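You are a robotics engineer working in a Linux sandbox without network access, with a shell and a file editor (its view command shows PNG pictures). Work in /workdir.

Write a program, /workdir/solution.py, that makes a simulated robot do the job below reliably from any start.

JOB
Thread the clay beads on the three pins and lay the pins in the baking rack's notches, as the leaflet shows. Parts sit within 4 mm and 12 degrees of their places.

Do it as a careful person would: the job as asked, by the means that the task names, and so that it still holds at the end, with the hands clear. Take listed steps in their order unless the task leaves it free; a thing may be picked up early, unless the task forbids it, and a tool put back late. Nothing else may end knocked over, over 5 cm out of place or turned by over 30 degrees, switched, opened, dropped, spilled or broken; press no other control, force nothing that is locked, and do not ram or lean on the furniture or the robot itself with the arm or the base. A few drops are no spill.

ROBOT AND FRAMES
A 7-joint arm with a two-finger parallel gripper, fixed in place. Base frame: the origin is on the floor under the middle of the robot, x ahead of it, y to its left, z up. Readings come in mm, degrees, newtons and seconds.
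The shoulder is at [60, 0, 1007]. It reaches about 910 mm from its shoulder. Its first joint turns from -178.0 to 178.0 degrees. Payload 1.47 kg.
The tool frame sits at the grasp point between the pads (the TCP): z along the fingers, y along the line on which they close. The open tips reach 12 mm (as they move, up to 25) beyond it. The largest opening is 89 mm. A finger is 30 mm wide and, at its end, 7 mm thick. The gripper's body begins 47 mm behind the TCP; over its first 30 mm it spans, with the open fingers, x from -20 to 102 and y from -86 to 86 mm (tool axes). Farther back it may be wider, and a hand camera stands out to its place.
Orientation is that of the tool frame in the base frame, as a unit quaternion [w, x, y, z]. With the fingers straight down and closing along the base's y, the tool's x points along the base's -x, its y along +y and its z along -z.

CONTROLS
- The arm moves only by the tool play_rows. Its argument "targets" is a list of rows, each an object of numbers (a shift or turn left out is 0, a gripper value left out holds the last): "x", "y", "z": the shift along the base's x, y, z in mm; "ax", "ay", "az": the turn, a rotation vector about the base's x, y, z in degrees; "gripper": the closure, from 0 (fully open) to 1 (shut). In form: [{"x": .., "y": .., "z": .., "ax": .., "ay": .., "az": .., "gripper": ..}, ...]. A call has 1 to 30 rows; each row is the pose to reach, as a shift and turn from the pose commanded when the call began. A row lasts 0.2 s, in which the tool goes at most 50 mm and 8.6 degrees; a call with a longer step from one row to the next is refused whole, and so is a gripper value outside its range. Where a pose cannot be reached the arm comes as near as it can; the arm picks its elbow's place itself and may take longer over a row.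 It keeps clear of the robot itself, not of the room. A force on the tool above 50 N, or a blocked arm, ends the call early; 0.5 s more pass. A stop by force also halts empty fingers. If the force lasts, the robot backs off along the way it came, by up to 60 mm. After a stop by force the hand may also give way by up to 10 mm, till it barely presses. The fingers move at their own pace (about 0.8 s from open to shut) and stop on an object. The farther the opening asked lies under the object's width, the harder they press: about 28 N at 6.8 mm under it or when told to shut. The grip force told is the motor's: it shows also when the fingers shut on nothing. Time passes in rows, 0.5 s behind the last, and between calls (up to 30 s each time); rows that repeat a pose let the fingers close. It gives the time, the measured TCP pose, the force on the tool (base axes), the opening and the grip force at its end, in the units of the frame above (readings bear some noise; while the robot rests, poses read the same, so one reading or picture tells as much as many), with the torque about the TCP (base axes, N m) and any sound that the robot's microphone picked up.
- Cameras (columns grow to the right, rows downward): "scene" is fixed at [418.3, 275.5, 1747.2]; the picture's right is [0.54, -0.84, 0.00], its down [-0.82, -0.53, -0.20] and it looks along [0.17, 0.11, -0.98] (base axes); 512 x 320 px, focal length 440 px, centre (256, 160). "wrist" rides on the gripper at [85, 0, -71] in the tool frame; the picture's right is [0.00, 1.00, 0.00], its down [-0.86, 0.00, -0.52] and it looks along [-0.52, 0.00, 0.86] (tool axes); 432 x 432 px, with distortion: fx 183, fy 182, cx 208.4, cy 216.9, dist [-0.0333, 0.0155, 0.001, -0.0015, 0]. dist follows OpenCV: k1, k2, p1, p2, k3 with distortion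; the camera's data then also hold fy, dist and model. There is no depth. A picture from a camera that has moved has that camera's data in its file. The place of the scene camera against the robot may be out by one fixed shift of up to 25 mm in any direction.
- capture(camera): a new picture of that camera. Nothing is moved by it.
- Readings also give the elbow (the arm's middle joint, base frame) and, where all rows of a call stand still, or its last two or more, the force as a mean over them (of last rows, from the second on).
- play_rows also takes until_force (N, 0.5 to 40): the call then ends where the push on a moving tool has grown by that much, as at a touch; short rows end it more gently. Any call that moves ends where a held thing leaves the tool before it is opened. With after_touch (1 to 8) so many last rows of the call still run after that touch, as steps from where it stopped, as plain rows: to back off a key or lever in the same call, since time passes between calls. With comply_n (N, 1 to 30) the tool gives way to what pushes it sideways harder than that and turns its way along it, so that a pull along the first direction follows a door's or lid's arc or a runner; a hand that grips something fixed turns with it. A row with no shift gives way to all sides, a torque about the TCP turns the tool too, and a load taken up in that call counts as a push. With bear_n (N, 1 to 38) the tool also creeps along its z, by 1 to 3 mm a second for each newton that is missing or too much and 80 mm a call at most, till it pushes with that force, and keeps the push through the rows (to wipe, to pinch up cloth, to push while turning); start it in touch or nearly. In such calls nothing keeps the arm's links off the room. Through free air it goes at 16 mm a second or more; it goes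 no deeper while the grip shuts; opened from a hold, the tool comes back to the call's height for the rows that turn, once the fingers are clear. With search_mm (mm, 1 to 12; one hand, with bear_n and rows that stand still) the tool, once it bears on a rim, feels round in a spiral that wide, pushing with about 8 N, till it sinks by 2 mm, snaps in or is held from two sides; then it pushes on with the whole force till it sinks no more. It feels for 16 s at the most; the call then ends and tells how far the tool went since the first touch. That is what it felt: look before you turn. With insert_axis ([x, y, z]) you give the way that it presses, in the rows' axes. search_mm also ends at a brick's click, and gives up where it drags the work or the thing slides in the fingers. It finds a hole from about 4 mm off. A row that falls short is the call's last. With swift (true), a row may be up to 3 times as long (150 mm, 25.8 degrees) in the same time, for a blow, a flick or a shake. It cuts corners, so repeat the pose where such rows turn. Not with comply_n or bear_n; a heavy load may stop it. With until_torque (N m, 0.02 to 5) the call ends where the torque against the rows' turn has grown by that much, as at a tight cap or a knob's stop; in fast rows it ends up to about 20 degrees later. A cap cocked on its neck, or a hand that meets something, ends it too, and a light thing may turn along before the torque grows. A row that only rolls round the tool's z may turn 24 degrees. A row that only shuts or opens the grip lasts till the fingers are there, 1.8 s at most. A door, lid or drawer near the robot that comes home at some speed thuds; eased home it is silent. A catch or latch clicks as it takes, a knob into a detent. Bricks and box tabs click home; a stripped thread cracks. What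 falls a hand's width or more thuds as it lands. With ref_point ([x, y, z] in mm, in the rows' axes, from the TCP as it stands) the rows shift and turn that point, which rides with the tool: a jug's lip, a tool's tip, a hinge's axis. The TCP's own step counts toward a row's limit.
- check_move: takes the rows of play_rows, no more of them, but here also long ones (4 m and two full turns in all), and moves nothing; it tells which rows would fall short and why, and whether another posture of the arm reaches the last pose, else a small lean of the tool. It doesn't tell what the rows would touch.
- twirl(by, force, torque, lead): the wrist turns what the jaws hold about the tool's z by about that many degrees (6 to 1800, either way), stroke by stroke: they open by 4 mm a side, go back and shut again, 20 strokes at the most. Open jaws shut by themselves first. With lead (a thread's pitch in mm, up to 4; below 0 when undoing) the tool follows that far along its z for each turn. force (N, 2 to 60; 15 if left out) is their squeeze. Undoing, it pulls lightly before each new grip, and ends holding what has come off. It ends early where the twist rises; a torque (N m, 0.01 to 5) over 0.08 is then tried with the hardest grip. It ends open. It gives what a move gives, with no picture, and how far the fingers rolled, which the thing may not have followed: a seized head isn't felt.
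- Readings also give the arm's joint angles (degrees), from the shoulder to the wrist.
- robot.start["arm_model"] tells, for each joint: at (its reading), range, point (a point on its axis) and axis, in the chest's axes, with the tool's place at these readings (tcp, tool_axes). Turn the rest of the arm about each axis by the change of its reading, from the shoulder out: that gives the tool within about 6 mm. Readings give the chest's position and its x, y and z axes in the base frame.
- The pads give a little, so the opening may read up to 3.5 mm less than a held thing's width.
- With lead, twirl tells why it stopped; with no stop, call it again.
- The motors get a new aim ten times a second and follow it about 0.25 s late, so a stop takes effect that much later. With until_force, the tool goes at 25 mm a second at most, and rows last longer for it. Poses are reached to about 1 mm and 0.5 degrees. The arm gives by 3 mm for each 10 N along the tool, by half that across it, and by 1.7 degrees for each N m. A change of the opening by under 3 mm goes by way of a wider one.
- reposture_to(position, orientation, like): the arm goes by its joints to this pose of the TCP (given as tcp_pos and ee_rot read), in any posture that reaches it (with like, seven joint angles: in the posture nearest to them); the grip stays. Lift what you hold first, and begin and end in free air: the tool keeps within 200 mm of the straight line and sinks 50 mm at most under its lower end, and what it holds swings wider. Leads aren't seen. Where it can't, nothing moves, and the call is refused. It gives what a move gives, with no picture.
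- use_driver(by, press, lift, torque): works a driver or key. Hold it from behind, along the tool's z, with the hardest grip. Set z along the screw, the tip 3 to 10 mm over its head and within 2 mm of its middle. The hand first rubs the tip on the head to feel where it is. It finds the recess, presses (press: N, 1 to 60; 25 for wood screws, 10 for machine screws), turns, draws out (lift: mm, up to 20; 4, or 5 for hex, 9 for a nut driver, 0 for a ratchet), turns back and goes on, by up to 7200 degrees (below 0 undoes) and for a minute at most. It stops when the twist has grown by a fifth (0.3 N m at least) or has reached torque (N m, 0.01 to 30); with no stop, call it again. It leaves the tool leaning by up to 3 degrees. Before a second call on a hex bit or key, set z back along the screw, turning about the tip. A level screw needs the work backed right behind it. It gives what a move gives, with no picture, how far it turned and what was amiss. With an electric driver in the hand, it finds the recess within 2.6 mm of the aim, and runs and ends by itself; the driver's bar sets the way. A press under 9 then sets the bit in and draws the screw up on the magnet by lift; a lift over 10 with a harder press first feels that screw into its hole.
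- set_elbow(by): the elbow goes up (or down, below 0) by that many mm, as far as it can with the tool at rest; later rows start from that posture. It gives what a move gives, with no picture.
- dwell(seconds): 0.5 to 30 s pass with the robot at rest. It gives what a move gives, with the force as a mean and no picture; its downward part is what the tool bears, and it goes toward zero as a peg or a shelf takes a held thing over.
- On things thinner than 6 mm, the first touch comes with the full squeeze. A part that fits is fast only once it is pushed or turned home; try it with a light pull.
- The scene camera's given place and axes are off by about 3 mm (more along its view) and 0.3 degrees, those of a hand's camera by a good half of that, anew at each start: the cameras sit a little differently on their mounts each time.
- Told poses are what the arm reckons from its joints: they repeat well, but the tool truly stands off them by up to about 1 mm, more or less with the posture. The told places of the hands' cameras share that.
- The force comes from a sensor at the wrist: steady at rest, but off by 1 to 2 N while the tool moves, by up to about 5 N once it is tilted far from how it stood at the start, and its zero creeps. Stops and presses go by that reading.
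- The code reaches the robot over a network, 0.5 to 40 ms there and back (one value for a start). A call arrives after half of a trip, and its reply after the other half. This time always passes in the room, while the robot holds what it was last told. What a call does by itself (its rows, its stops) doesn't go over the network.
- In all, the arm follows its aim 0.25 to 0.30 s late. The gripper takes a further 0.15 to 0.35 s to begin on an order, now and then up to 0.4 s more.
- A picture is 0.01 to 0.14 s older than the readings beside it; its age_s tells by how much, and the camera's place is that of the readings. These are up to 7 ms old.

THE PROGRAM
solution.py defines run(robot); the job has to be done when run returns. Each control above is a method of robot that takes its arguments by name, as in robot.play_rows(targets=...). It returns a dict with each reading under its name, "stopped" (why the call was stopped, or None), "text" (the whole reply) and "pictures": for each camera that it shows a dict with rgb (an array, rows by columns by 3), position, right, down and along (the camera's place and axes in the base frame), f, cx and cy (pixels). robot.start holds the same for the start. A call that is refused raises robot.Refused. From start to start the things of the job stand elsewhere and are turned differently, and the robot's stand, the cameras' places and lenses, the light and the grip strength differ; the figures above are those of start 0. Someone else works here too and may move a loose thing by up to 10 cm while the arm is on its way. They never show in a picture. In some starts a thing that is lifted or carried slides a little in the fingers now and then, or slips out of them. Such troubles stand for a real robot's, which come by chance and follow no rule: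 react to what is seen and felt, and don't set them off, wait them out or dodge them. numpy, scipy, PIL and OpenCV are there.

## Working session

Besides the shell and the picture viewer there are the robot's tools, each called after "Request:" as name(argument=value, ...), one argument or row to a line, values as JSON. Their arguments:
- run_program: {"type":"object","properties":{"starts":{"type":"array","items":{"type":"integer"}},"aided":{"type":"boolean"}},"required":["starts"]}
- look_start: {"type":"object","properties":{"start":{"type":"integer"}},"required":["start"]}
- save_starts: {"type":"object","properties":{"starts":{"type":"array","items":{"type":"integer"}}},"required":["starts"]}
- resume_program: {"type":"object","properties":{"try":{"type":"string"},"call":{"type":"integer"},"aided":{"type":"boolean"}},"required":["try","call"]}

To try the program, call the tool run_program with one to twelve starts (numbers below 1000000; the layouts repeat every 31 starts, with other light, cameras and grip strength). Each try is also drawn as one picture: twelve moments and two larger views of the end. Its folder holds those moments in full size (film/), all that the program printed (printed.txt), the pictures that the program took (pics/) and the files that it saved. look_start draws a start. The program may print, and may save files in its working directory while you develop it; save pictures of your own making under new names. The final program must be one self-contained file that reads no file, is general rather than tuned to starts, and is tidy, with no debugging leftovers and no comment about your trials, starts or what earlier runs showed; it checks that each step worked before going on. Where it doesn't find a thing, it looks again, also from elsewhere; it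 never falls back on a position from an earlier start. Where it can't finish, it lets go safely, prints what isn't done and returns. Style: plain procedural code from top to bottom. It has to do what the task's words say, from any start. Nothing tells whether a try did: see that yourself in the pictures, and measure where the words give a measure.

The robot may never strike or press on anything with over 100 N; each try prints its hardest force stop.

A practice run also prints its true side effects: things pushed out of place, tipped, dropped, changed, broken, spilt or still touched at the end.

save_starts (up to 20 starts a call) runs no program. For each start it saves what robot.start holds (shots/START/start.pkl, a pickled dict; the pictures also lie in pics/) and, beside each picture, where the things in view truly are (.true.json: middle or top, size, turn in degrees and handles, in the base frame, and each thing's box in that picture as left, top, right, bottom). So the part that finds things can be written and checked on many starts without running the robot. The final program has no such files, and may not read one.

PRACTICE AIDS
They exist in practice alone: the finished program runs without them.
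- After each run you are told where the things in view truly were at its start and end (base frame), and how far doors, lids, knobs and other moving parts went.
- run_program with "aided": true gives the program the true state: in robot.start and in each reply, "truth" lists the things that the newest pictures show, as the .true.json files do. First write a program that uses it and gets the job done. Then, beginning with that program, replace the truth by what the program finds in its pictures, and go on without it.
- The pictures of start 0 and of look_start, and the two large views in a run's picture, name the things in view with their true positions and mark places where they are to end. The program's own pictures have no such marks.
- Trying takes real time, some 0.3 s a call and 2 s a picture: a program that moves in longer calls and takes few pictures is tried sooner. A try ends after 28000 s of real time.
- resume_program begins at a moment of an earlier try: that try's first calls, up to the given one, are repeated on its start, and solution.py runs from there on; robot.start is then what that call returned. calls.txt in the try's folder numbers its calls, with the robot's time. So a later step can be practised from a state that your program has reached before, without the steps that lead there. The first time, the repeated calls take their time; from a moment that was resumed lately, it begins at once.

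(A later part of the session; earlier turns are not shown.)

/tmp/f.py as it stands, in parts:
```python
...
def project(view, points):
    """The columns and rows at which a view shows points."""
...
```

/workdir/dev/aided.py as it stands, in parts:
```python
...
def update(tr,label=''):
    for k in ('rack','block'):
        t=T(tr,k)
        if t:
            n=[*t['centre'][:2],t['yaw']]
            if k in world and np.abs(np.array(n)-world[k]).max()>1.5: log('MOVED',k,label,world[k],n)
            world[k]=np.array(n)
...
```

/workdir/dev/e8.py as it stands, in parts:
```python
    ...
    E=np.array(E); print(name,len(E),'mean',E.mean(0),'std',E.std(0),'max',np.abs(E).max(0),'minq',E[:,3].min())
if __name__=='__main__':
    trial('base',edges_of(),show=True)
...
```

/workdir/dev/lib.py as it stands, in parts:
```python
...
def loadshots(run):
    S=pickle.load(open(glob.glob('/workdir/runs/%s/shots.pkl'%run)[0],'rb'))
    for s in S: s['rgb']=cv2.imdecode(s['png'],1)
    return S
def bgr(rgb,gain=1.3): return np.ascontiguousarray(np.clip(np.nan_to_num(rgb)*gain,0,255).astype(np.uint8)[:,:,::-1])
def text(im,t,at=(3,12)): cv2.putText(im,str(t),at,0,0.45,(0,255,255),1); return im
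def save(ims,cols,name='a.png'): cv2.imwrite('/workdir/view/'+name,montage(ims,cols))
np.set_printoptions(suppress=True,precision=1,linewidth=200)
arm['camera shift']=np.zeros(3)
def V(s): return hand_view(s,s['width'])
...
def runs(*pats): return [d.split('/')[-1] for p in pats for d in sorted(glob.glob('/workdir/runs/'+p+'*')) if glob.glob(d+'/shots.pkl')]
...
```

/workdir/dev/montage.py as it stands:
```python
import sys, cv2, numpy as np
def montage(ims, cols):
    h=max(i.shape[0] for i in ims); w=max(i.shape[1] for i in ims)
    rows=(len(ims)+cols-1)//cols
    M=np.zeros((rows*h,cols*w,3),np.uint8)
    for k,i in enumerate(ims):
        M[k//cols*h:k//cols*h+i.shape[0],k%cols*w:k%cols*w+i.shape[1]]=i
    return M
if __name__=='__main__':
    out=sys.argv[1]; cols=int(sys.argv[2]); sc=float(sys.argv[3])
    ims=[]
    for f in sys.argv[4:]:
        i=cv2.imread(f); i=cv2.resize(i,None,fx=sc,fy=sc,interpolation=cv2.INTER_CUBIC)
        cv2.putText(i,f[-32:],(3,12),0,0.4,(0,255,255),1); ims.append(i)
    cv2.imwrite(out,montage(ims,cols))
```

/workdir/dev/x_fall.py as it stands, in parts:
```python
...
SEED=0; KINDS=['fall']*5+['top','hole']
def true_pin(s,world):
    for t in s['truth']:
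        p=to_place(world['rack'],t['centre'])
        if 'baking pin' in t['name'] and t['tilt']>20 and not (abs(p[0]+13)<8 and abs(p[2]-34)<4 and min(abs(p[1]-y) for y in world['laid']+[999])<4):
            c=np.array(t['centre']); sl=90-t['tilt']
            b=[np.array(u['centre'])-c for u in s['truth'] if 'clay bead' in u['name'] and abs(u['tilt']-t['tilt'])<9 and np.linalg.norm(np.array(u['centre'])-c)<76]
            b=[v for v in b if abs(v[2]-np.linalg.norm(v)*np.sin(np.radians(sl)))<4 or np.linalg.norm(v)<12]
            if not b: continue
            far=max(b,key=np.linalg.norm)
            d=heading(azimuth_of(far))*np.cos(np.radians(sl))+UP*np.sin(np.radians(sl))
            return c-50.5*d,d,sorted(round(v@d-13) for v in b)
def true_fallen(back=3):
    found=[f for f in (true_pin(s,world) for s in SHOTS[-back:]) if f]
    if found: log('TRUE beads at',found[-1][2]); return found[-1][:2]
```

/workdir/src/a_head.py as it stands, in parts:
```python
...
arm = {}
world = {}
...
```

Request:
run_program(
  starts=[1,2,3,4,6,7,8,10,11,12,13,14],
  aided=true,
)

```text
start 1: the program ran to its end; ended at 338 s after 269 calls; force stops 0; side effects: none; picture: runs/049_start1/film.png
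truly, at the start (base frame, mm): steel baking rack middle [619.0, -270.0, 763.0], turned -97.0 degrees; baking pin middle [617.0, -144.0, 818.0], turned -80.0 degrees; red clay bead middle [492.0, -302.0, 750.0], turned -164.0 degrees; white clay bead middle [677.0, -382.0, 750.0], turned 3.0 degrees; red clay bead middle [378.0, -309.0, 750.0], turned 95.0 degrees; baking pin middle [667.0, -135.0, 818.0], turned -80.0 degrees; blue clay bead middle [416.0, -548.0, 750.0], turned -122.0 degrees; yellow clay bead middle [520.0, -455.0, 750.0], turned -159.0 degrees; green clay bead middle [744.0, -336.0, 750.0], turned -97.0 degrees; baking pin middle [716.0, -126.0, 818.0], turned -80.0 degrees; orange clay bead middle [667.0, -508.0, 750.0], turned 27.0 degrees; purple clay bead middle [611.0, -403.0, 750.0], turned 48.0 degrees; white clay bead middle [500.0, -387.0, 750.0], turned 2.0 degrees
truly, at the end (base frame, mm): steel baking rack middle [620.0, -270.0, 763.0], turned -97.0 degrees; baking pin middle [671.0, -262.0, 774.0], turned -7.0 degrees; red clay bead middle [492.0, -302.0, 750.0], turned -164.0 degrees; white clay bead middle [481.0, -124.0, 750.0], turned 68.0 degrees; red clay bead middle [378.0, -309.0, 750.0], turned 95.0 degrees; baking pin middle [667.0, -135.0, 818.0], turned -80.0 degrees; blue clay bead middle [416.0, -548.0, 750.0], turned -122.0 degrees; yellow clay bead middle [520.0, -455.0, 750.0], turned -159.0 degrees; green clay bead middle [744.0, -336.0, 750.0], turned -97.0 degrees; baking pin middle [716.0, -126.0, 818.0], turned -80.0 degrees; orange clay bead middle [673.0, -255.0, 773.0], turned -7.0 degrees; purple clay bead middle [670.0, -276.0, 773.0], turned -7.0 degrees; white clay bead middle [500.0, -387.0,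 750.0], turned 2.0 degrees; drilled pin block middle [667.0, -135.0, 754.0], turned -80.0 degrees; medium red clay log middle [625.0, 58.0, 760.0], turned 40.0 degrees; dark green clay log middle [541.0, 109.0, 760.0], turned -110.0 degrees
The pin slipped out of the fingers.
Stopped: a laid pin does not show in its notches
Not done: the pin with orange, purple, white in its notches
Not done: the pin with blue, yellow, green in its notches
Not done: the pin with red, white, red in its notches

start 2: the program ran to its end; ended at 266 s after 209 calls; force stops 0; side effects: none; picture: runs/049_start2/film.png
truly, at the start (base frame, mm): steel baking rack middle [610.0, 63.0, 763.0], turned -95.0 degrees; baking pin middle [572.0, 165.0, 818.0], turned -90.0 degrees; red clay bead middle [569.0, -53.0, 750.0], turned -141.0 degrees; white clay bead middle [622.0, -66.0, 750.0], turned 169.0 degrees; red clay bead middle [627.0, 236.0, 750.0], turned 107.0 degrees; baking pin middle [622.0, 165.0, 818.0], turned -90.0 degrees; blue clay bead middle [648.0, -24.0, 750.0], turned 136.0 degrees; yellow clay bead middle [421.0, -203.0, 750.0], turned -93.0 degrees; green clay bead middle [555.0, -106.0, 750.0], turned -129.0 degrees; baking pin middle [672.0, 165.0, 818.0], turned -90.0 degrees; orange clay bead middle [471.0, 109.0, 750.0], turned 16.0 degrees; purple clay bead middle [463.0, 8.0, 750.0], turned 173.0 degrees; white clay bead middle [694.0, -210.0, 750.0], turned 2.0 degrees; drilled pin block middle [622.0, 165.0, 754.0], turned -90.0 degrees; dark green clay log middle [541.0, 409.0, 760.0], turned -110.0 degrees; medium red clay log middle [625.0, 358.0, 760.0], turned 40.0 degrees
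truly, at the end (base frame, mm): steel baking rack middle [610.0, 63.0, 763.0], turned -95.0 degrees; baking pin middle [534.0, -176.0, 749.0], turned -110.0 degrees; red clay bead middle [569.0, -53.0, 750.0], turned -141.0 degrees; white clay bead middle [622.0, -66.0, 750.0], turned 169.0 degrees; red clay bead middle [622.0, 246.0, 750.0], turned 102.0 degrees; baking pin middle [622.0, 164.0, 818.0], turned -90.0 degrees; blue clay bead middle [648.0, -24.0, 750.0], turned 136.0 degrees; yellow clay bead middle [421.0, -203.0, 750.0], turned -93.0 degrees; green clay bead middle [555.0, -106.0, 750.0], turned -129.0 degrees; baking pin middle [672.0, 165.0, 818.0], turned -89.0 degrees; orange clay bead middle [532.0, -175.0, 750.0], turned 68.0 degrees; purple clay bead middle [551.0, -182.0, 750.0], turned -110.0 degrees; white clay bead middle [570.0, -189.0, 750.0], turned -112.0 degrees; drilled pin block middle [622.0, 164.0, 754.0], turned -90.0 degrees; bead leaflet middle [835.0, 36.0, 873.0], turned -85.0 degrees
The pin slipped out of the fingers.
Stopped: the hand finds no way to the rack's notches
Not done: the pin with orange, purple, white in its notches
Not done: the pin with blue, yellow, green in its notches
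Not done: the pin with red, white, red in its notches

start 3: the program ran to its end; ended at 465 s after 343 calls; force stops 0; side effects: none; picture: runs/049_start3/film.png
truly, at the start (base frame, mm): steel baking rack middle [494.0, -244.0, 763.0], turned 88.0 degrees; baking pin middle [622.0, 1.0, 818.0], turned -111.0 degrees; red clay bead middle [650.0, -199.0, 750.0], turned -1.0 degrees; white clay bead middle [480.0, -115.0, 750.0], turned 158.0 degrees; red clay bead middle [523.0, -99.0, 750.0], turned -119.0 degrees; baking pin middle [669.0, -17.0, 818.0], turned -111.0 degrees; blue clay bead middle [561.0, -399.0, 750.0], turned -106.0 degrees; yellow clay bead middle [599.0, -476.0, 750.0], turned 18.0 degrees; green clay bead middle [623.0, -435.0, 750.0], turned 98.0 degrees; baking pin middle [716.0, -35.0, 818.0], turned -111.0 degrees; orange clay bead middle [702.0, -405.0, 750.0], turned 91.0 degrees; purple clay bead middle [651.0, -137.0, 750.0], turned 114.0 degrees; white clay bead middle [705.0, -176.0, 750.0], turned 134.0 degrees; dark green clay log middle [541.0, 209.0, 760.0], turned -110.0 degrees; medium red clay log middle [625.0, 158.0, 760.0], turned 40.0 degrees; small red clay log middle [512.0, 308.0, 760.0], turned -35.0 degrees
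truly, at the end (base frame, mm): steel baking rack middle [494.0, -244.0, 763.0], turned 88.0 degrees; baking pin middle [444.0, -255.0, 774.0], turned -2.0 degrees; red clay bead middle [650.0, -202.0, 750.0], turned -2.0 degrees; white clay bead middle [480.0, -115.0, 750.0], turned 158.0 degrees; red clay bead middle [523.0, -99.0, 750.0], turned -119.0 degrees; baking pin middle [494.0, -255.0, 774.0], turned -2.0 degrees; blue clay bead middle [494.0, -264.0, 773.0], turned -2.0 degrees; yellow clay bead middle [495.0, -244.0, 773.0], turned 178.0 degrees; green clay bead middle [654.0, -175.0, 750.0], turned -112.0 degrees; baking pin middle [716.0, -36.0, 818.0], turned -111.0 degrees; orange clay bead middle [444.0, -264.0, 773.0], turned 178.0 degrees; purple clay bead middle [445.0, -239.0, 773.0], turned -2.0 degrees; white clay bead middle [445.0, -219.0, 773.0], turned -2.0 degrees; drilled pin block middle [670.0, -18.0, 754.0], turned -111.0 degrees; bead leaflet middle [876.0, -185.0, 873.0], turned -90.0 degrees; medium red clay log middle [625.0, 158.0, 760.0], turned 40.0 degrees
The pin slipped out of the fingers.
The pin slipped out of the fingers.
Stopped: a laid pin does not show in its notches
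Done: the pin with orange, purple, white in its notches
Not done: the pin with blue, yellow, green in its notches
Not done: the pin with red, white, red in its notches

start 4: the program ran to its end; ended at 264 s after 209 calls; force stops 0; side effects: none; picture: runs/049_start4/film.png
truly, at the start (base frame, mm): steel baking rack middle [632.0, -218.0, 763.0], turned -21.0 degrees; baking pin middle [566.0, 9.0, 818.0], turned -93.0 degrees; red clay bead middle [593.0, -65.0, 750.0], turned 28.0 degrees; white clay bead middle [414.0, -131.0, 750.0], turned -133.0 degrees; red clay bead middle [679.0, -407.0, 750.0], turned 90.0 degrees; baking pin middle [616.0, 6.0, 818.0], turned -93.0 degrees; blue clay bead middle [477.0, -233.0, 750.0], turned 148.0 degrees; yellow clay bead middle [466.0, -99.0, 750.0], turned 144.0 degrees; green clay bead middle [744.0, -237.0, 750.0], turned 73.0 degrees; baking pin middle [666.0, 4.0, 818.0], turned -93.0 degrees; orange clay bead middle [613.0, -400.0, 750.0], turned 14.0 degrees; purple clay bead middle [558.0, -441.0, 750.0], turned 56.0 degrees; white clay bead middle [461.0, -432.0, 750.0], turned -142.0 degrees; drilled pin block middle [616.0, 6.0, 754.0], turned -93.0 degrees; dark green clay log middle [541.0, 209.0, 760.0], turned -110.0 degrees; medium red clay log middle [625.0, 158.0, 760.0], turned 40.0 degrees
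truly, at the end (base frame, mm): steel baking rack middle [632.0, -218.0, 763.0], turned -21.0 degrees; baking pin middle [638.0, -166.0, 774.0], turned 69.0 degrees; red clay bead middle [593.0, -65.0, 750.0], turned 28.0 degrees; white clay bead middle [414.0, -131.0, 750.0], turned -133.0 degrees; red clay bead middle [679.0, -407.0, 750.0], turned 90.0 degrees; baking pin middle [616.0, 7.0, 818.0], turned -93.0 degrees; blue clay bead middle [477.0, -233.0, 750.0], turned 148.0 degrees; yellow clay bead middle [466.0, -99.0, 750.0], turned 144.0 degrees; green clay bead middle [744.0, -237.0, 750.0], turned 73.0 degrees; baking pin middle [666.0, 4.0, 818.0], turned -93.0 degrees; orange clay bead middle [634.0, -164.0, 773.0], turned 69.0 degrees; purple clay bead middle [652.0, -172.0, 773.0], turned -111.0 degrees; drilled pin block middle [616.0, 7.0, 754.0], turned -93.0 degrees; bead leaflet middle [879.0, -210.0, 873.0], turned -90.0 degrees; medium red clay log middle [625.0, 158.0, 760.0], turned 40.0 degrees
The pin slipped out of the fingers.
Stopped: a laid pin does not show in its notches
Not done: the pin with orange, purple, white in its notches
Not done: the pin with blue, yellow, green in its notches
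Not done: the pin with red, white, red in its notches

start 6: the program ran to its end; ended at 235 s after 186 calls; force stops 0; side effects: none; picture: runs/049_start6/film.png
truly, at the start (base frame, mm): steel baking rack middle [608.0, -221.0, 763.0], turned 167.0 degrees; baking pin middle [579.0, -73.0, 818.0], turned -63.0 degrees; red clay bead middle [464.0, -132.0, 750.0], turned 34.0 degrees; white clay bead middle [580.0, -348.0, 750.0], turned -153.0 degrees; red clay bead middle [376.0, -121.0, 750.0], turned -92.0 degrees; baking pin middle [624.0, -50.0, 818.0], turned -63.0 degrees; blue clay bead middle [485.0, -233.0, 750.0], turned 92.0 degrees; yellow clay bead middle [419.0, -309.0, 750.0], turned 94.0 degrees; green clay bead middle [562.0, -412.0, 750.0], turned -140.0 degrees; baking pin middle [668.0, -28.0, 818.0], turned -63.0 degrees; orange clay bead middle [640.0, -385.0, 750.0], turned 150.0 degrees; purple clay bead middle [505.0, -45.0, 750.0], turned -18.0 degrees; white clay bead middle [502.0, -333.0, 750.0], turned -40.0 degrees; drilled pin block middle [624.0, -50.0, 754.0], turned -63.0 degrees; medium red clay log middle [625.0, 158.0, 760.0], turned 40.0 degrees; dark green clay log middle [541.0, 209.0, 760.0], turned -110.0 degrees
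truly, at the end (base frame, mm): steel baking rack middle [608.0, -221.0, 763.0], turned 167.0 degrees; baking pin middle [608.0, -273.0, 774.0], turned 77.0 degrees; red clay bead middle [464.0, -132.0, 750.0], turned 34.0 degrees; white clay bead middle [580.0, -348.0, 750.0], turned -153.0 degrees; red clay bead middle [376.0, -121.0, 750.0], turned -92.0 degrees; baking pin middle [624.0, -50.0, 818.0], turned -63.0 degrees; blue clay bead middle [485.0, -233.0, 750.0], turned 92.0 degrees; yellow clay bead middle [419.0, -309.0, 750.0], turned 94.0 degrees; green clay bead middle [562.0, -412.0, 750.0], turned -140.0 degrees; baking pin middle [668.0, -28.0, 818.0], turned -63.0 degrees; orange clay bead middle [617.0, -275.0, 773.0], turned -103.0 degrees; purple clay bead middle [597.0, -270.0, 773.0], turned 77.0 degrees; white clay bead middle [743.0, -53.0, 750.0], turned 88.0 degrees; drilled pin block middle [624.0, -50.0, 754.0], turned -63.0 degrees; bead leaflet middle [853.0, -146.0, 873.0], turned -89.0 degrees; medium red clay log middle [625.0, 158.0, 760.0], turned 40.0 degrees
The pin slipped out of the fingers.
Stopped: a laid pin does not show in its notches
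Not done: the pin with orange, purple, white in its notches
Not done: the pin with blue, yellow, green in its notches
Not done: the pin with red, white, red in its notches

start 7: the program ran to its end; ended at 259 s after 192 calls; force stops 0; side effects: none; picture: runs/049_start7/film.png
truly, at the start (base frame, mm): steel baking rack middle [581.0, -122.0, 763.0], turned -179.0 degrees; baking pin middle [564.0, 58.0, 818.0], turned -96.0 degrees; red clay bead middle [394.0, -242.0, 750.0], turned -105.0 degrees; white clay bead middle [669.0, -282.0, 750.0], turned -77.0 degrees; red clay bead middle [433.0, -162.0, 750.0], turned 39.0 degrees; baking pin middle [614.0, 53.0, 818.0], turned -96.0 degrees; blue clay bead middle [680.0, -58.0, 750.0], turned 54.0 degrees; yellow clay bead middle [664.0, -351.0, 750.0], turned 110.0 degrees; green clay bead middle [533.0, -289.0, 750.0], turned 176.0 degrees; baking pin middle [664.0, 48.0, 818.0], turned -96.0 degrees; orange clay bead middle [605.0, -432.0, 750.0], turned -49.0 degrees; purple clay bead middle [607.0, -274.0, 750.0], turned -25.0 degrees; white clay bead middle [693.0, -124.0, 750.0], turned -134.0 degrees; drilled pin block middle [614.0, 53.0, 754.0], turned -96.0 degrees; medium red clay log middle [625.0, 208.0, 760.0], turned 40.0 degrees; dark green clay log middle [541.0, 259.0, 760.0], turned -110.0 degrees
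truly, at the end (base frame, mm): steel baking rack middle [581.0, -122.0, 763.0], turned -179.0 degrees; baking pin middle [593.0, -173.0, 774.0], turned -89.0 degrees; red clay bead middle [394.0, -242.0, 750.0], turned -105.0 degrees; white clay bead middle [590.0, 195.0, 750.0], turned -16.0 degrees; red clay bead middle [433.0, -162.0, 750.0], turned 39.0 degrees; baking pin middle [614.0, 53.0, 818.0], turned -96.0 degrees; blue clay bead middle [680.0, -58.0, 750.0], turned 54.0 degrees; yellow clay bead middle [664.0, -351.0, 750.0], turned 110.0 degrees; green clay bead middle [533.0, -289.0, 750.0], turned 176.0 degrees; baking pin middle [664.0, 48.0, 818.0], turned -96.0 degrees; orange clay bead middle [602.0, -173.0, 773.0], turned 91.0 degrees; purple clay bead middle [582.0, -173.0, 773.0], turned 90.0 degrees; white clay bead middle [737.0, -210.0, 750.0], turned -132.0 degrees; drilled pin block middle [614.0, 53.0, 754.0], turned -96.0 degrees; bead leaflet middle [867.0, -178.0, 873.0], turned -90.0 degrees
The pin slipped out of the fingers.
Stopped: a laid pin does not show in its notches
Not done: the pin with orange, purple, white in its notches
Not done: the pin with blue, yellow, green in its notches
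Not done: the pin with red, white, red in its notches

start 8: the program ran to its end; ended at 522 s after 386 calls; force stops 0; side effects: none; picture: runs/049_start8/film.png
truly, at the start (base frame, mm): steel baking rack middle [685.0, -131.0, 763.0], turned -77.0 degrees; baking pin middle [615.0, 2.0, 818.0], turned -64.0 degrees; red clay bead middle [629.0, -279.0, 750.0], turned -46.0 degrees; white clay bead middle [611.0, -340.0, 750.0], turned 152.0 degrees; red clay bead middle [805.0, -341.0, 750.0], turned 101.0 degrees; baking pin middle [660.0, 24.0, 818.0], turned -64.0 degrees; blue clay bead middle [698.0, -438.0, 750.0], turned 19.0 degrees; yellow clay bead middle [679.0, -290.0, 750.0], turned -84.0 degrees; green clay bead middle [600.0, -226.0, 750.0], turned -174.0 degrees; baking pin middle [705.0, 45.0, 818.0], turned -64.0 degrees; orange clay bead middle [730.0, -230.0, 750.0], turned 22.0 degrees; purple clay bead middle [493.0, -261.0, 750.0], turned -67.0 degrees; white clay bead middle [490.0, -178.0, 750.0], turned 132.0 degrees; dark green clay log middle [591.0, 259.0, 760.0], turned -110.0 degrees; drilled pin block middle [660.0, 24.0, 754.0], turned -64.0 degrees; medium red clay log middle [675.0, 208.0, 760.0], turned 40.0 degrees
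truly, at the end (base frame, mm): steel baking rack middle [685.0, -132.0, 763.0], turned -78.0 degrees; baking pin middle [683.0, -122.0, 774.0], turned -168.0 degrees; red clay bead middle [629.0, -279.0, 750.0], turned -46.0 degrees; white clay bead middle [689.0, -152.0, 773.0], turned -168.0 degrees; red clay bead middle [805.0, -341.0, 750.0], turned 101.0 degrees; baking pin middle [747.0, -13.0, 749.0], turned 125.0 degrees; blue clay bead middle [748.0, -12.0, 750.0], turned 125.0 degrees; yellow clay bead middle [764.0, 0.0, 750.0], turned -42.0 degrees; green clay bead middle [781.0, 11.0, 750.0], turned -47.0 degrees; baking pin middle [705.0, 45.0, 818.0], turned -64.0 degrees; orange clay bead middle [681.0, -113.0, 773.0], turned 12.0 degrees; purple clay bead middle [685.0, -133.0, 773.0], turned -168.0 degrees; white clay bead middle [490.0, -178.0, 750.0], turned 132.0 degrees; drilled pin block middle [660.0, 24.0, 754.0], turned -64.0 degrees; bead leaflet middle [907.0, -86.0, 873.0], turned -91.0 degrees
The pin slipped out of the fingers.
The pin slipped out of the fingers.
Stopped: a laid pin does not show in its notches
Done: the pin with orange, purple, white in its notches
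Not done: the pin with blue, yellow, green in its notches
Not done: the pin with red, white, red in its notches

start 10: the program ran to its end; ended at 736 s after 578 calls; force stops 0; side effects: none; picture: runs/049_start10/film.png
truly, at the start (base frame, mm): steel baking rack middle [433.0, -82.0, 763.0], turned 144.0 degrees; baking pin middle [572.0, 85.0, 818.0], turned -76.0 degrees; red clay bead middle [626.0, -9.0, 750.0], turned 84.0 degrees; white clay bead middle [553.0, -189.0, 750.0], turned -119.0 degrees; red clay bead middle [668.0, -59.0, 750.0], turned -92.0 degrees; baking pin middle [621.0, 97.0, 818.0], turned -76.0 degrees; blue clay bead middle [598.0, -92.0, 750.0], turned 87.0 degrees; yellow clay bead middle [627.0, -276.0, 750.0], turned 113.0 degrees; green clay bead middle [676.0, -246.0, 750.0], turned -80.0 degrees; baking pin middle [669.0, 109.0, 818.0], turned -76.0 degrees; orange clay bead middle [739.0, -215.0, 750.0], turned -77.0 degrees; purple clay bead middle [692.0, -14.0, 750.0], turned 27.0 degrees; white clay bead middle [591.0, -332.0, 750.0], turned -90.0 degrees; drilled pin block middle [621.0, 97.0, 754.0], turned -76.0 degrees
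truly, at the end (base frame, mm): steel baking rack middle [434.0, -82.0, 763.0], turned 144.0 degrees; baking pin middle [413.0, -129.0, 774.0], turned -126.0 degrees; red clay bead middle [481.0, -53.0, 773.0], turned -126.0 degrees; white clay bead middle [384.0, -108.0, 773.0], turned 54.0 degrees; red clay bead middle [444.0, -27.0, 773.0], turned -126.0 degrees; baking pin middle [444.0, -89.0, 774.0], turned -126.0 degrees; blue clay bead middle [451.0, -94.0, 773.0], turned 54.0 degrees; yellow clay bead middle [431.0, -79.0, 773.0], turned 54.0 degrees; green clay bead middle [415.0, -68.0, 773.0], turned -126.0 degrees; baking pin middle [473.0, -48.0, 774.0], turned 54.0 degrees; white clay bead middle [461.0, -39.0, 773.0], turned 54.0 degrees; drilled pin block middle [621.0, 97.0, 754.0], turned -76.0 degrees; bead leaflet middle [876.0, -85.0, 873.0], turned -90.0 degrees
The pin slipped out of the fingers.
The pin slipped out of the fingers.
The pin slipped out of the fingers.
Done: the pin with orange, purple, white in its notches
Done: the pin with blue, yellow, green in its notches
Done: the pin with red, white, red in its notches

start 11: the program ran to its end; ended at 811 s after 603 calls; force stops 0; side effects: none; picture: runs/049_start11/film.png
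truly, at the start (base frame, mm): steel baking rack middle [607.0, -209.0, 763.0], turned -99.0 degrees; baking pin middle [618.0, -10.0, 818.0], turned -72.0 degrees; red clay bead middle [515.0, -438.0, 750.0], turned 153.0 degrees; white clay bead middle [470.0, -281.0, 750.0], turned 63.0 degrees; red clay bead middle [706.0, -356.0, 750.0], turned 38.0 degrees; baking pin middle [665.0, 5.0, 818.0], turned -72.0 degrees; blue clay bead middle [741.0, -169.0, 750.0], turned 108.0 degrees; yellow clay bead middle [467.0, -192.0, 750.0], turned 151.0 degrees; green clay bead middle [542.0, -382.0, 750.0], turned -146.0 degrees; baking pin middle [713.0, 20.0, 818.0], turned -72.0 degrees; orange clay bead middle [493.0, -92.0, 750.0], turned -31.0 degrees; purple clay bead middle [613.0, -451.0, 750.0], turned -36.0 degrees; white clay bead middle [634.0, -91.0, 750.0], turned -173.0 degrees; drilled pin block middle [665.0, 5.0, 754.0], turned -72.0 degrees; medium red clay log middle [625.0, 158.0, 760.0], turned 40.0 degrees; dark green clay log middle [541.0, 209.0, 760.0], turned -110.0 degrees
truly, at the end (base frame, mm): steel baking rack middle [607.0, -209.0, 763.0], turned -99.0 degrees; baking pin middle [659.0, -206.0, 774.0], turned -9.0 degrees; red clay bead middle [562.0, -180.0, 773.0], turned -9.0 degrees; white clay bead middle [558.0, -204.0, 773.0], turned -9.0 degrees; red clay bead middle [555.0, -224.0, 773.0], turned -9.0 degrees; baking pin middle [609.0, -197.0, 774.0], turned 171.0 degrees; blue clay bead middle [611.0, -188.0, 773.0], turned 171.0 degrees; yellow clay bead middle [607.0, -213.0, 773.0], turned -9.0 degrees; green clay bead middle [603.0, -233.0, 773.0], turned 171.0 degrees; baking pin middle [560.0, -189.0, 774.0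], turned 171.0 degrees; orange clay bead middle [660.0, -198.0, 773.0], turned -9.0 degrees; purple clay bead middle [656.0, -222.0, 773.0], turned 171.0 degrees; white clay bead middle [653.0, -242.0, 773.0], turned 171.0 degrees; drilled pin block middle [666.0, 4.0, 754.0], turned -73.0 degrees; bead leaflet middle [879.0, -217.0, 873.0], turned -89.0 degrees; medium red clay log middle [625.0, 158.0, 760.0], turned 40.0 degrees
The pin slipped out of the fingers.
The pin slipped out of the fingers.
The pin slipped out of the fingers.
Done: the pin with orange, purple, white in its notches
Done: the pin with blue, yellow, green in its notches
Done: the pin with red, white, red in its notches

start 12: the program ran to its end; ended at 487 s after 366 calls; force stops 0; side effects: none; picture: runs/049_start12/film.png
truly, at the start (base frame, mm): steel baking rack middle [494.0, -123.0, 763.0], turned 165.0 degrees; baking pin middle [667.0, -104.0, 818.0], turned -89.0 degrees; red clay bead middle [611.0, -201.0, 750.0], turned -106.0 degrees; white clay bead middle [631.0, -271.0, 750.0], turned 180.0 degrees; red clay bead middle [735.0, -362.0, 750.0], turned -89.0 degrees; baking pin middle [717.0, -103.0, 818.0], turned -89.0 degrees; blue clay bead middle [527.0, -414.0, 750.0], turned 102.0 degrees; yellow clay bead middle [774.0, -213.0, 750.0], turned 175.0 degrees; green clay bead middle [618.0, -405.0, 750.0], turned -123.0 degrees; baking pin middle [767.0, -102.0, 818.0], turned -89.0 degrees; orange clay bead middle [475.0, -470.0, 750.0], turned 0.0 degrees; purple clay bead middle [438.0, -298.0, 750.0], turned 113.0 degrees; white clay bead middle [538.0, -536.0, 750.0], turned 174.0 degrees; dark green clay log middle [591.0,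 159.0, 760.0], turned -110.0 degrees; small red clay log middle [563.0, 258.0, 760.0], turned -35.0 degrees; medium red clay log middle [675.0, 108.0, 760.0], turned 40.0 degrees
truly, at the end (base frame, mm): steel baking rack middle [494.0, -123.0, 763.0], turned 165.0 degrees; baking pin middle [492.0, -174.0, 774.0], turned 75.0 degrees; red clay bead middle [611.0, -201.0, 750.0], turned -106.0 degrees; white clay bead middle [631.0, -271.0, 750.0], turned 180.0 degrees; red clay bead middle [735.0, -362.0, 750.0], turned -89.0 degrees; baking pin middle [507.0, -126.0, 774.0], turned 75.0 degrees; blue clay bead middle [516.0, -129.0, 773.0], turned 75.0 degrees; yellow clay bead middle [496.0, -124.0, 773.0], turned 75.0 degrees; green clay bead middle [697.0, -258.0, 750.0], turned 167.0 degrees; baking pin middle [767.0, -102.0, 818.0], turned -89.0 degrees; orange clay bead middle [499.0, -176.0, 773.0], turned 75.0 degrees; purple clay bead middle [478.0, -170.0, 773.0], turned 75.0 degrees; white clay bead middle [458.0, -165.0, 773.0], turned -105.0 degrees; drilled pin block middle [717.0, -103.0, 754.0], turned -89.0 degrees; medium red clay log middle [675.0, 108.0, 760.0], turned 40.0 degrees
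The pin slipped out of the fingers.
The pin slipped out of the fingers.
The pin slipped out of the fingers.
Stopped: a laid pin does not show in its notches
Done: the pin with orange, purple, white in its notches
Not done: the pin with blue, yellow, green in its notches
Not done: the pin with red, white, red in its notches

start 13: the program ran to its end; ended at 708 s after 539 calls; force stops 0; side effects: none; picture: runs/049_start13/film.png
truly, at the start (base frame, mm): steel baking rack middle [622.0, -185.0, 763.0], turned -90.0 degrees; baking pin middle [591.0, -40.0, 818.0], turned -78.0 degrees; red clay bead middle [572.0, -275.0, 750.0], turned 120.0 degrees; white clay bead middle [426.0, -413.0, 750.0], turned 87.0 degrees; red clay bead middle [700.0, -508.0, 750.0], turned 55.0 degrees; baking pin middle [640.0, -30.0, 818.0], turned -78.0 degrees; blue clay bead middle [470.0, -157.0, 750.0], turned -120.0 degrees; yellow clay bead middle [523.0, -90.0, 750.0], turned 30.0 degrees; green clay bead middle [574.0, -109.0, 750.0], turned -168.0 degrees; baking pin middle [689.0, -20.0, 818.0], turned -78.0 degrees; orange clay bead middle [631.0, -358.0, 750.0], turned 174.0 degrees; purple clay bead middle [566.0, -359.0, 750.0], turned -30.0 degrees; white clay bead middle [508.0, -412.0, 750.0], turned 33.0 degrees
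truly, at the end (base frame, mm): steel baking rack middle [622.0, -185.0, 763.0], turned -90.0 degrees; baking pin middle [671.0, -173.0, 774.0], turned 0.0 degrees; red clay bead middle [572.0, -164.0, 773.0], turned 0.0 degrees; white clay bead middle [572.0, -189.0, 773.0], turned 0.0 degrees; red clay bead middle [572.0, -209.0, 773.0], turned 0.0 degrees; baking pin middle [621.0, -174.0, 774.0], turned -180.0 degrees; blue clay bead middle [622.0, -165.0, 773.0], turned 180.0 degrees; yellow clay bead middle [622.0, -189.0, 773.0], turned 0.0 degrees; green clay bead middle [621.0, -209.0, 773.0], turned 179.0 degrees; baking pin middle [572.0, -173.0, 774.0], turned 180.0 degrees; orange clay bead middle [672.0, -164.0, 773.0], turned 180.0 degrees; purple clay bead middle [671.0, -188.0, 773.0], turned 180.0 degrees; white clay bead middle [671.0, -208.0, 773.0], turned 0.0 degrees; drilled pin block middle [640.0, -30.0, 754.0], turned -78.0 degrees; bead leaflet middle [875.0, -179.0, 873.0], turned -87.0 degrees; medium red clay log middle [625.0, 157.0, 760.0], turned 40.0 degrees
The pin slipped out of the fingers.
The pin slipped out of the fingers.
The pin slipped out of the fingers.
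Done: the pin with orange, purple, white in its notches
Done: the pin with blue, yellow, green in its notches
Done: the pin with red, white, red in its notches

start 14: the program ran to its end; ended at 537 s after 411 calls; force stops 0; side effects: none; picture: runs/049_start14/film.png
truly, at the start (base frame, mm): steel baking rack middle [616.0, -213.0, 763.0], turned 87.0 degrees; baking pin middle [587.0, 52.0, 818.0], turned -96.0 degrees; red clay bead middle [408.0, -80.0, 750.0], turned 83.0 degrees; white clay bead middle [652.0, -340.0, 750.0], turned 121.0 degrees; red clay bead middle [483.0, -146.0, 750.0], turned 136.0 degrees; baking pin middle [637.0, 47.0, 818.0], turned -96.0 degrees; blue clay bead middle [480.0, -225.0, 750.0], turned 101.0 degrees; yellow clay bead middle [598.0, -325.0, 750.0], turned 16.0 degrees; green clay bead middle [611.0, -75.0, 750.0], turned 69.0 degrees; baking pin middle [686.0, 41.0, 818.0], turned -96.0 degrees; orange clay bead middle [619.0, -116.0, 750.0], turned 178.0 degrees; purple clay bead middle [450.0, -418.0, 750.0], turned 85.0 degrees; white clay bead middle [738.0, -120.0, 750.0], turned -83.0 degrees
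truly, at the end (base frame, mm): steel baking rack middle [616.0, -213.0, 763.0], turned 87.0 degrees; baking pin middle [565.0, -223.0, 774.0], turned 177.0 degrees; red clay bead middle [408.0, -80.0, 750.0], turned 83.0 degrees; white clay bead middle [652.0, -340.0, 750.0], turned 121.0 degrees; red clay bead middle [483.0, -146.0, 750.0], turned 136.0 degrees; baking pin middle [615.0, -225.0, 774.0], turned 177.0 degrees; blue clay bead middle [615.0, -234.0, 773.0], turned -3.0 degrees; yellow clay bead middle [616.0, -214.0, 773.0], turned 177.0 degrees; green clay bead middle [572.0, -135.0, 750.0], turned 56.0 degrees; baking pin middle [686.0, 41.0, 818.0], turned -96.0 degrees; orange clay bead middle [565.0, -232.0, 773.0], turned 177.0 degrees; purple clay bead middle [566.0, -212.0, 773.0], turned -2.0 degrees; white clay bead middle [563.0, 198.0, 750.0], turned -167.0 degrees; drilled pin block middle [637.0, 47.0, 754.0], turned -96.0 degrees; bead leaflet middle [873.0, -142.0, 873.0], turned -91.0 degrees
The pin slipped out of the fingers.
The pin slipped out of the fingers.
Stopped: a laid pin does not show in its notches
Not done: the pin with orange, purple, white in its notches
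Not done: the pin with blue, yellow, green in its notches
Not done: the pin with red, white, red in its notches
```

```bash
cd /workdir && for d in runs/049_*; do echo "== $d"; grep -E "STAGED|TRUE|HANDLE|MISSED|LAY|NO REACH|JUDGE|PUT DOWN|CRASH|BUMP" $d/log.txt | cut -d' ' -f2- | cut -c1-70 | tr '\n' ';' | sed 's/STAGED/\n  STAGED/g; s/TRUE //g'; echo; done
```

```text
== runs/049_start1
MISSED;
  STAGED fall 47.99 [5.1, 0.0, 0.0];beads at [16, 36];fallen [2.3, -73.1, 35.1] [-1.0, 0.1, -0.3];HANDLE [0.1, -0.0, 0.0, 0.0, -0.0, 0.0];LAY 6.30 0.00 0.00;LAY 6.90 0.00 0.00;LAY 6.60 0.00 0.00;LAY 6.20 0.00 0.00;LAY 6.20 0.00 0.00;LAY 5.10 0.00 0.00;JUDGE BAD 362.68;
== runs/049_start10

  STAGED fall 51.07 [3.9, 3.3, 0.0];beads at [11, 30, 51];fallen [9.7, -80.2, 33.8] [-0.6, -0.8, -0.2];HANDLE [0.0, 0.0, 0.1, 0.0, 0.1, -0.0];LAY 1.07 0.00 0.00;
  STAGED fall 41.24 [4.7, -1.2, 0.0];beads at [4, 24, 44];fallen [6.1, -44.9, 41.8] [-0.9, -0.2, -0.3];HANDLE [0.1, -0.1, 0.1, -0.0, 0.0, 0.0];LAY 1.24 0.00 0.00;
  STAGED fall 54.27 [2.5, 3.2, 0.0];beads at [-14, 6, 29];fallen [87.2, 56.9, 6.4] [-0.9, -0.5, 0.1];HANDLE [-0.1, -0.1, -0.0, 0.1, 0.1, -0.1];LAY 1.28 0.00 0.00;JUDGE OK 2.39;
== runs/049_start11

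  STAGED fall 43.64 [-3.2, -1.8, 0.0];beads at [-9, 16, 37];fallen [71.9, -36.7, 7.2] [1.0, -0.1, 0.0];HANDLE [-0.0, 0.0, 0.1, 0.1, -0.0, -0.0];LAY 0.83 0.00 0.00;
  STAGED top 20.00 [-5.7, -6.5, 0.0];fallen None None;MISSED pin;beads at [-22, -1, 20];fallen [-55.6, 26.7, 6.4] [0.8, 0.5, 0.1];HANDLE [-0.2, 0.2, 2.7, 0.1, 0.1, 0.1];LAY 0.78 0.00 0.00;
  STAGED fall 53.57 [-4.2, 3.0, 0.0];beads at [-4, 16, 36];fallen [22.5, 57.7, 36.1] [0.4, -0.9, -0.3];HANDLE [-0.1, 0.1, -0.0, 0.0, -0.0, 0.0];LAY 1.02 0.00 0.00;JUDGE OK 2.71;
== runs/049_start12

  STAGED fall 42.57 [-3.8, -0.9, 0.0];beads at [-24, -3, 19];fallen [-11.5, -31.1, 36.2] [1.0, 0.2, 0.0];HANDLE [0.1, -0.1, 0.5, -0.0, 0.0, -0.0];LAY 1.27 0.00 0.00;
  STAGED fall 33.46 [0.7, 5.8, 0.0];beads at [18, 37];fallen [27.4, 4.0, 34.2] [-0.2, -0.9, -0.2];HANDLE [0.1, -0.1, 0.2, 0.1, -0.1, 0.0];beads at [25, 45];fallen [31.4, 24.1, 34.4] [-0.4, -0.9, -0.2];HANDLE [-0.0, 0.0, 0.1, 0.0, 0.0, -0.0];LAY 1.18 0.00 0.00;JUDGE BAD 268.11;
== runs/049_start13

  STAGED fall 31.49 [-1.8, 3.7, 0.0];beads at [-20, 1, 21];fallen [12.0, -50.3, 34.0] [0.3, -1.0, 0.0];HANDLE [0.3, -0.1, 4.9, 0.2, 0.2, -0.2];LAY 0.94 0.00 0.00;
  STAGED fall 39.35 [-4.2, 4.0, 0.0];beads at [2, 22, 42];fallen [16.1, 9.7, 38.9] [0.6, -0.8, -0.3];HANDLE [-0.0, 0.2, 0.5, -0.0, 0.0, 0.0];LAY 1.32 0.00 0.00;
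  STAGED hole 40.00 [-0.0, -0.0, 0.0];fallen None None;LAY 0.92 0.00 0.00;JUDGE OK 2.24;
== runs/049_start14

  STAGED fall 42.01 [1.2, -4.3, 0.0];beads at [20, 40];fallen [19.0, 56.1, 37.1] [-0.1, 1.0, -0.3];HANDLE [-0.0, 0.0, -0.1, -0.1, -0.0, 0.0];LAY 0.96 0.00 0.00;
  STAGED fall 50.61 [2.9, 4.7, 0.0];beads at [27, 47];fallen [-15.8, 10.1, 38.1] [-0.4, -0.9, -0.3];HANDLE [-0.0, 0.0, -0.2, 0.0, -0.0, -0.0];LAY 0.99 0.00 0.00;JUDGE BAD 203.86;
== runs/049_start2

  STAGED top 20.00 [2.7, -4.8, 0.0];fallen None None;MISSED pin;beads at [-13, 7, 28];fallen [-56.9, -23.2, 6.4] [0.9, 0.4, 0.1];HANDLE [0.2, 0.5, 5.4, -0.2, -0.0, -0.1];NO REACH 0;PUT DOWN;JUDGE BAD 324.97;
== runs/049_start3

  STAGED fall 54.36 [-4.2, -3.8, 0.0];beads at [10, 30, 51];fallen [31.7, 49.5, 33.5] [0.9, 0.4, -0.2];HANDLE [0.1, -0.1, 0.4, -0.1, -0.0, -0.0];LAY 1.12 0.00 0.00;
  STAGED fall 33.46 [0.7, 5.8, 0.0];beads at [22, 42];fallen [-21.4, -2.8, 37.1] [-0.1, -1.0, -0.3];HANDLE [0.1, -0.0, 0.4, -0.0, 0.0, -0.0];LAY 1.18 0.00 0.00;JUDGE BAD 166.85;
== runs/049_start4

  STAGED fall 33.34 [3.9, 0.1, 0.0];beads at [14, 35];fallen [-0.9, 69.5, 35.4] [-1.0, 0.1, -0.2];HANDLE [-0.1, 0.0, -0.2, 0.0, -0.0, 0.0];LAY 1.09 0.00 0.00;JUDGE BAD 264.41;
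== runs/049_start6

  STAGED top 20.00 [-1.2, -8.8, 0.0];beads at [10, 30];fallen [58.5, -28.2, 6.2] [0.9, 0.4, 0.0];HANDLE [-0.1, 0.5, 2.9, 0.0, 0.1, 0.2];LAY 0.96 0.00 15.00;JUDGE BAD 207.79;
== runs/049_start7

  STAGED fall 42.68 [-1.2, -4.5, 0.0];beads at [22, 42];fallen [14.9, 53.4, 38.1] [0.2, 0.9, -0.3];HANDLE [0.3, -0.1, 2.0, -0.1, -0.1, -0.0];LAY 1.05 0.00 0.00;JUDGE BAD 245.48;
== runs/049_start8

  STAGED hole 40.00 [0.0, 0.0, 0.0];fallen None None;LAY 1.02 0.00 15.00;
  STAGED fall 45.46 [-1.0, -4.8, 0.0];beads at [-12, 8, 29];fallen [77.9, 10.9, 6.4] [0.8, 0.6, 0.1];HANDLE [-0.1, 0.5, 10.2, 0.2, -0.2, -0.0];MISSED handle;beads at [-22, -2, 17];fallen [105.6, 20.8, 30.2] [-0.1, -1.0, 0.2];HANDLE [-0.0, -0.0, 0.0, -0.0, 0.0, 0.0];LAY 4.96 0.00 0.00;JUDGE BAD 191.49;
```

```bash
cd /workdir
cat > dev/f3.py <<'E'
from lib import *
src2=open('/workdir/dev/x_fall.py').read(); exec(src2[src2.index('def true_pin'):src2.index('def true_fallen')])
def cases(*pats):
    out=[]
    for r in runs(*pats):
        S=loadshots(r); k=0
        while k<len(S):
            if S[k]['label'].startswith('fall'):
                g=[S[k]]; k+=1
                while k<len(S) and (S[k]['label'].startswith('close') or (S[k]['label'].startswith('fall') and not g[-1]['label'].startswith('close'))): g.append(S[k]); k+=1
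                f=[x for x in (true_pin(s,s['world']) for s in g) if x]
                out.append(dict(run=r,shots=g,true=f[-1] if f else None,hole=float(g[0]['label'].split()[1]),colours=g[0]['label'].split()[2].split(',')))
            else: k+=1
    return out
def enter(c):
    world.clear(); world.update(c['shots'][0]['world']); arm['camera shift']=c['shots'][0]['shift']
    return [V(s) for s in c['shots'] if s['label'].startswith('fall')],[V(s) for s in c['shots'] if s['label'].startswith('close')]
if __name__=='__main__':
    C=cases('049_'); pickle.dump(C,open('/workdir/dev/fall.pkl','wb')); ims=[]
    for i,c in enumerate(C):
        far,near=enter(c)
        if c['true'] is None: continue
        h,d,_=c['true']; v=near[0] if near else far[0]
        m=project(v,h+50*d).astype(int); im=cv2.copyMakeBorder(bgr(v['whole']),100,100,100,100,0)[m[1]+10:m[1]+190,m[0]+10:m[0]+190]
        ims.append(text(cv2.resize(im,None,fx=1.5,fy=1.5,interpolation=cv2.INTER_CUBIC),'%d %s'%(i,c['run'][9:])))
    save(ims,6)
E
python3 dev/f3.py
```

```text
(no output)
```

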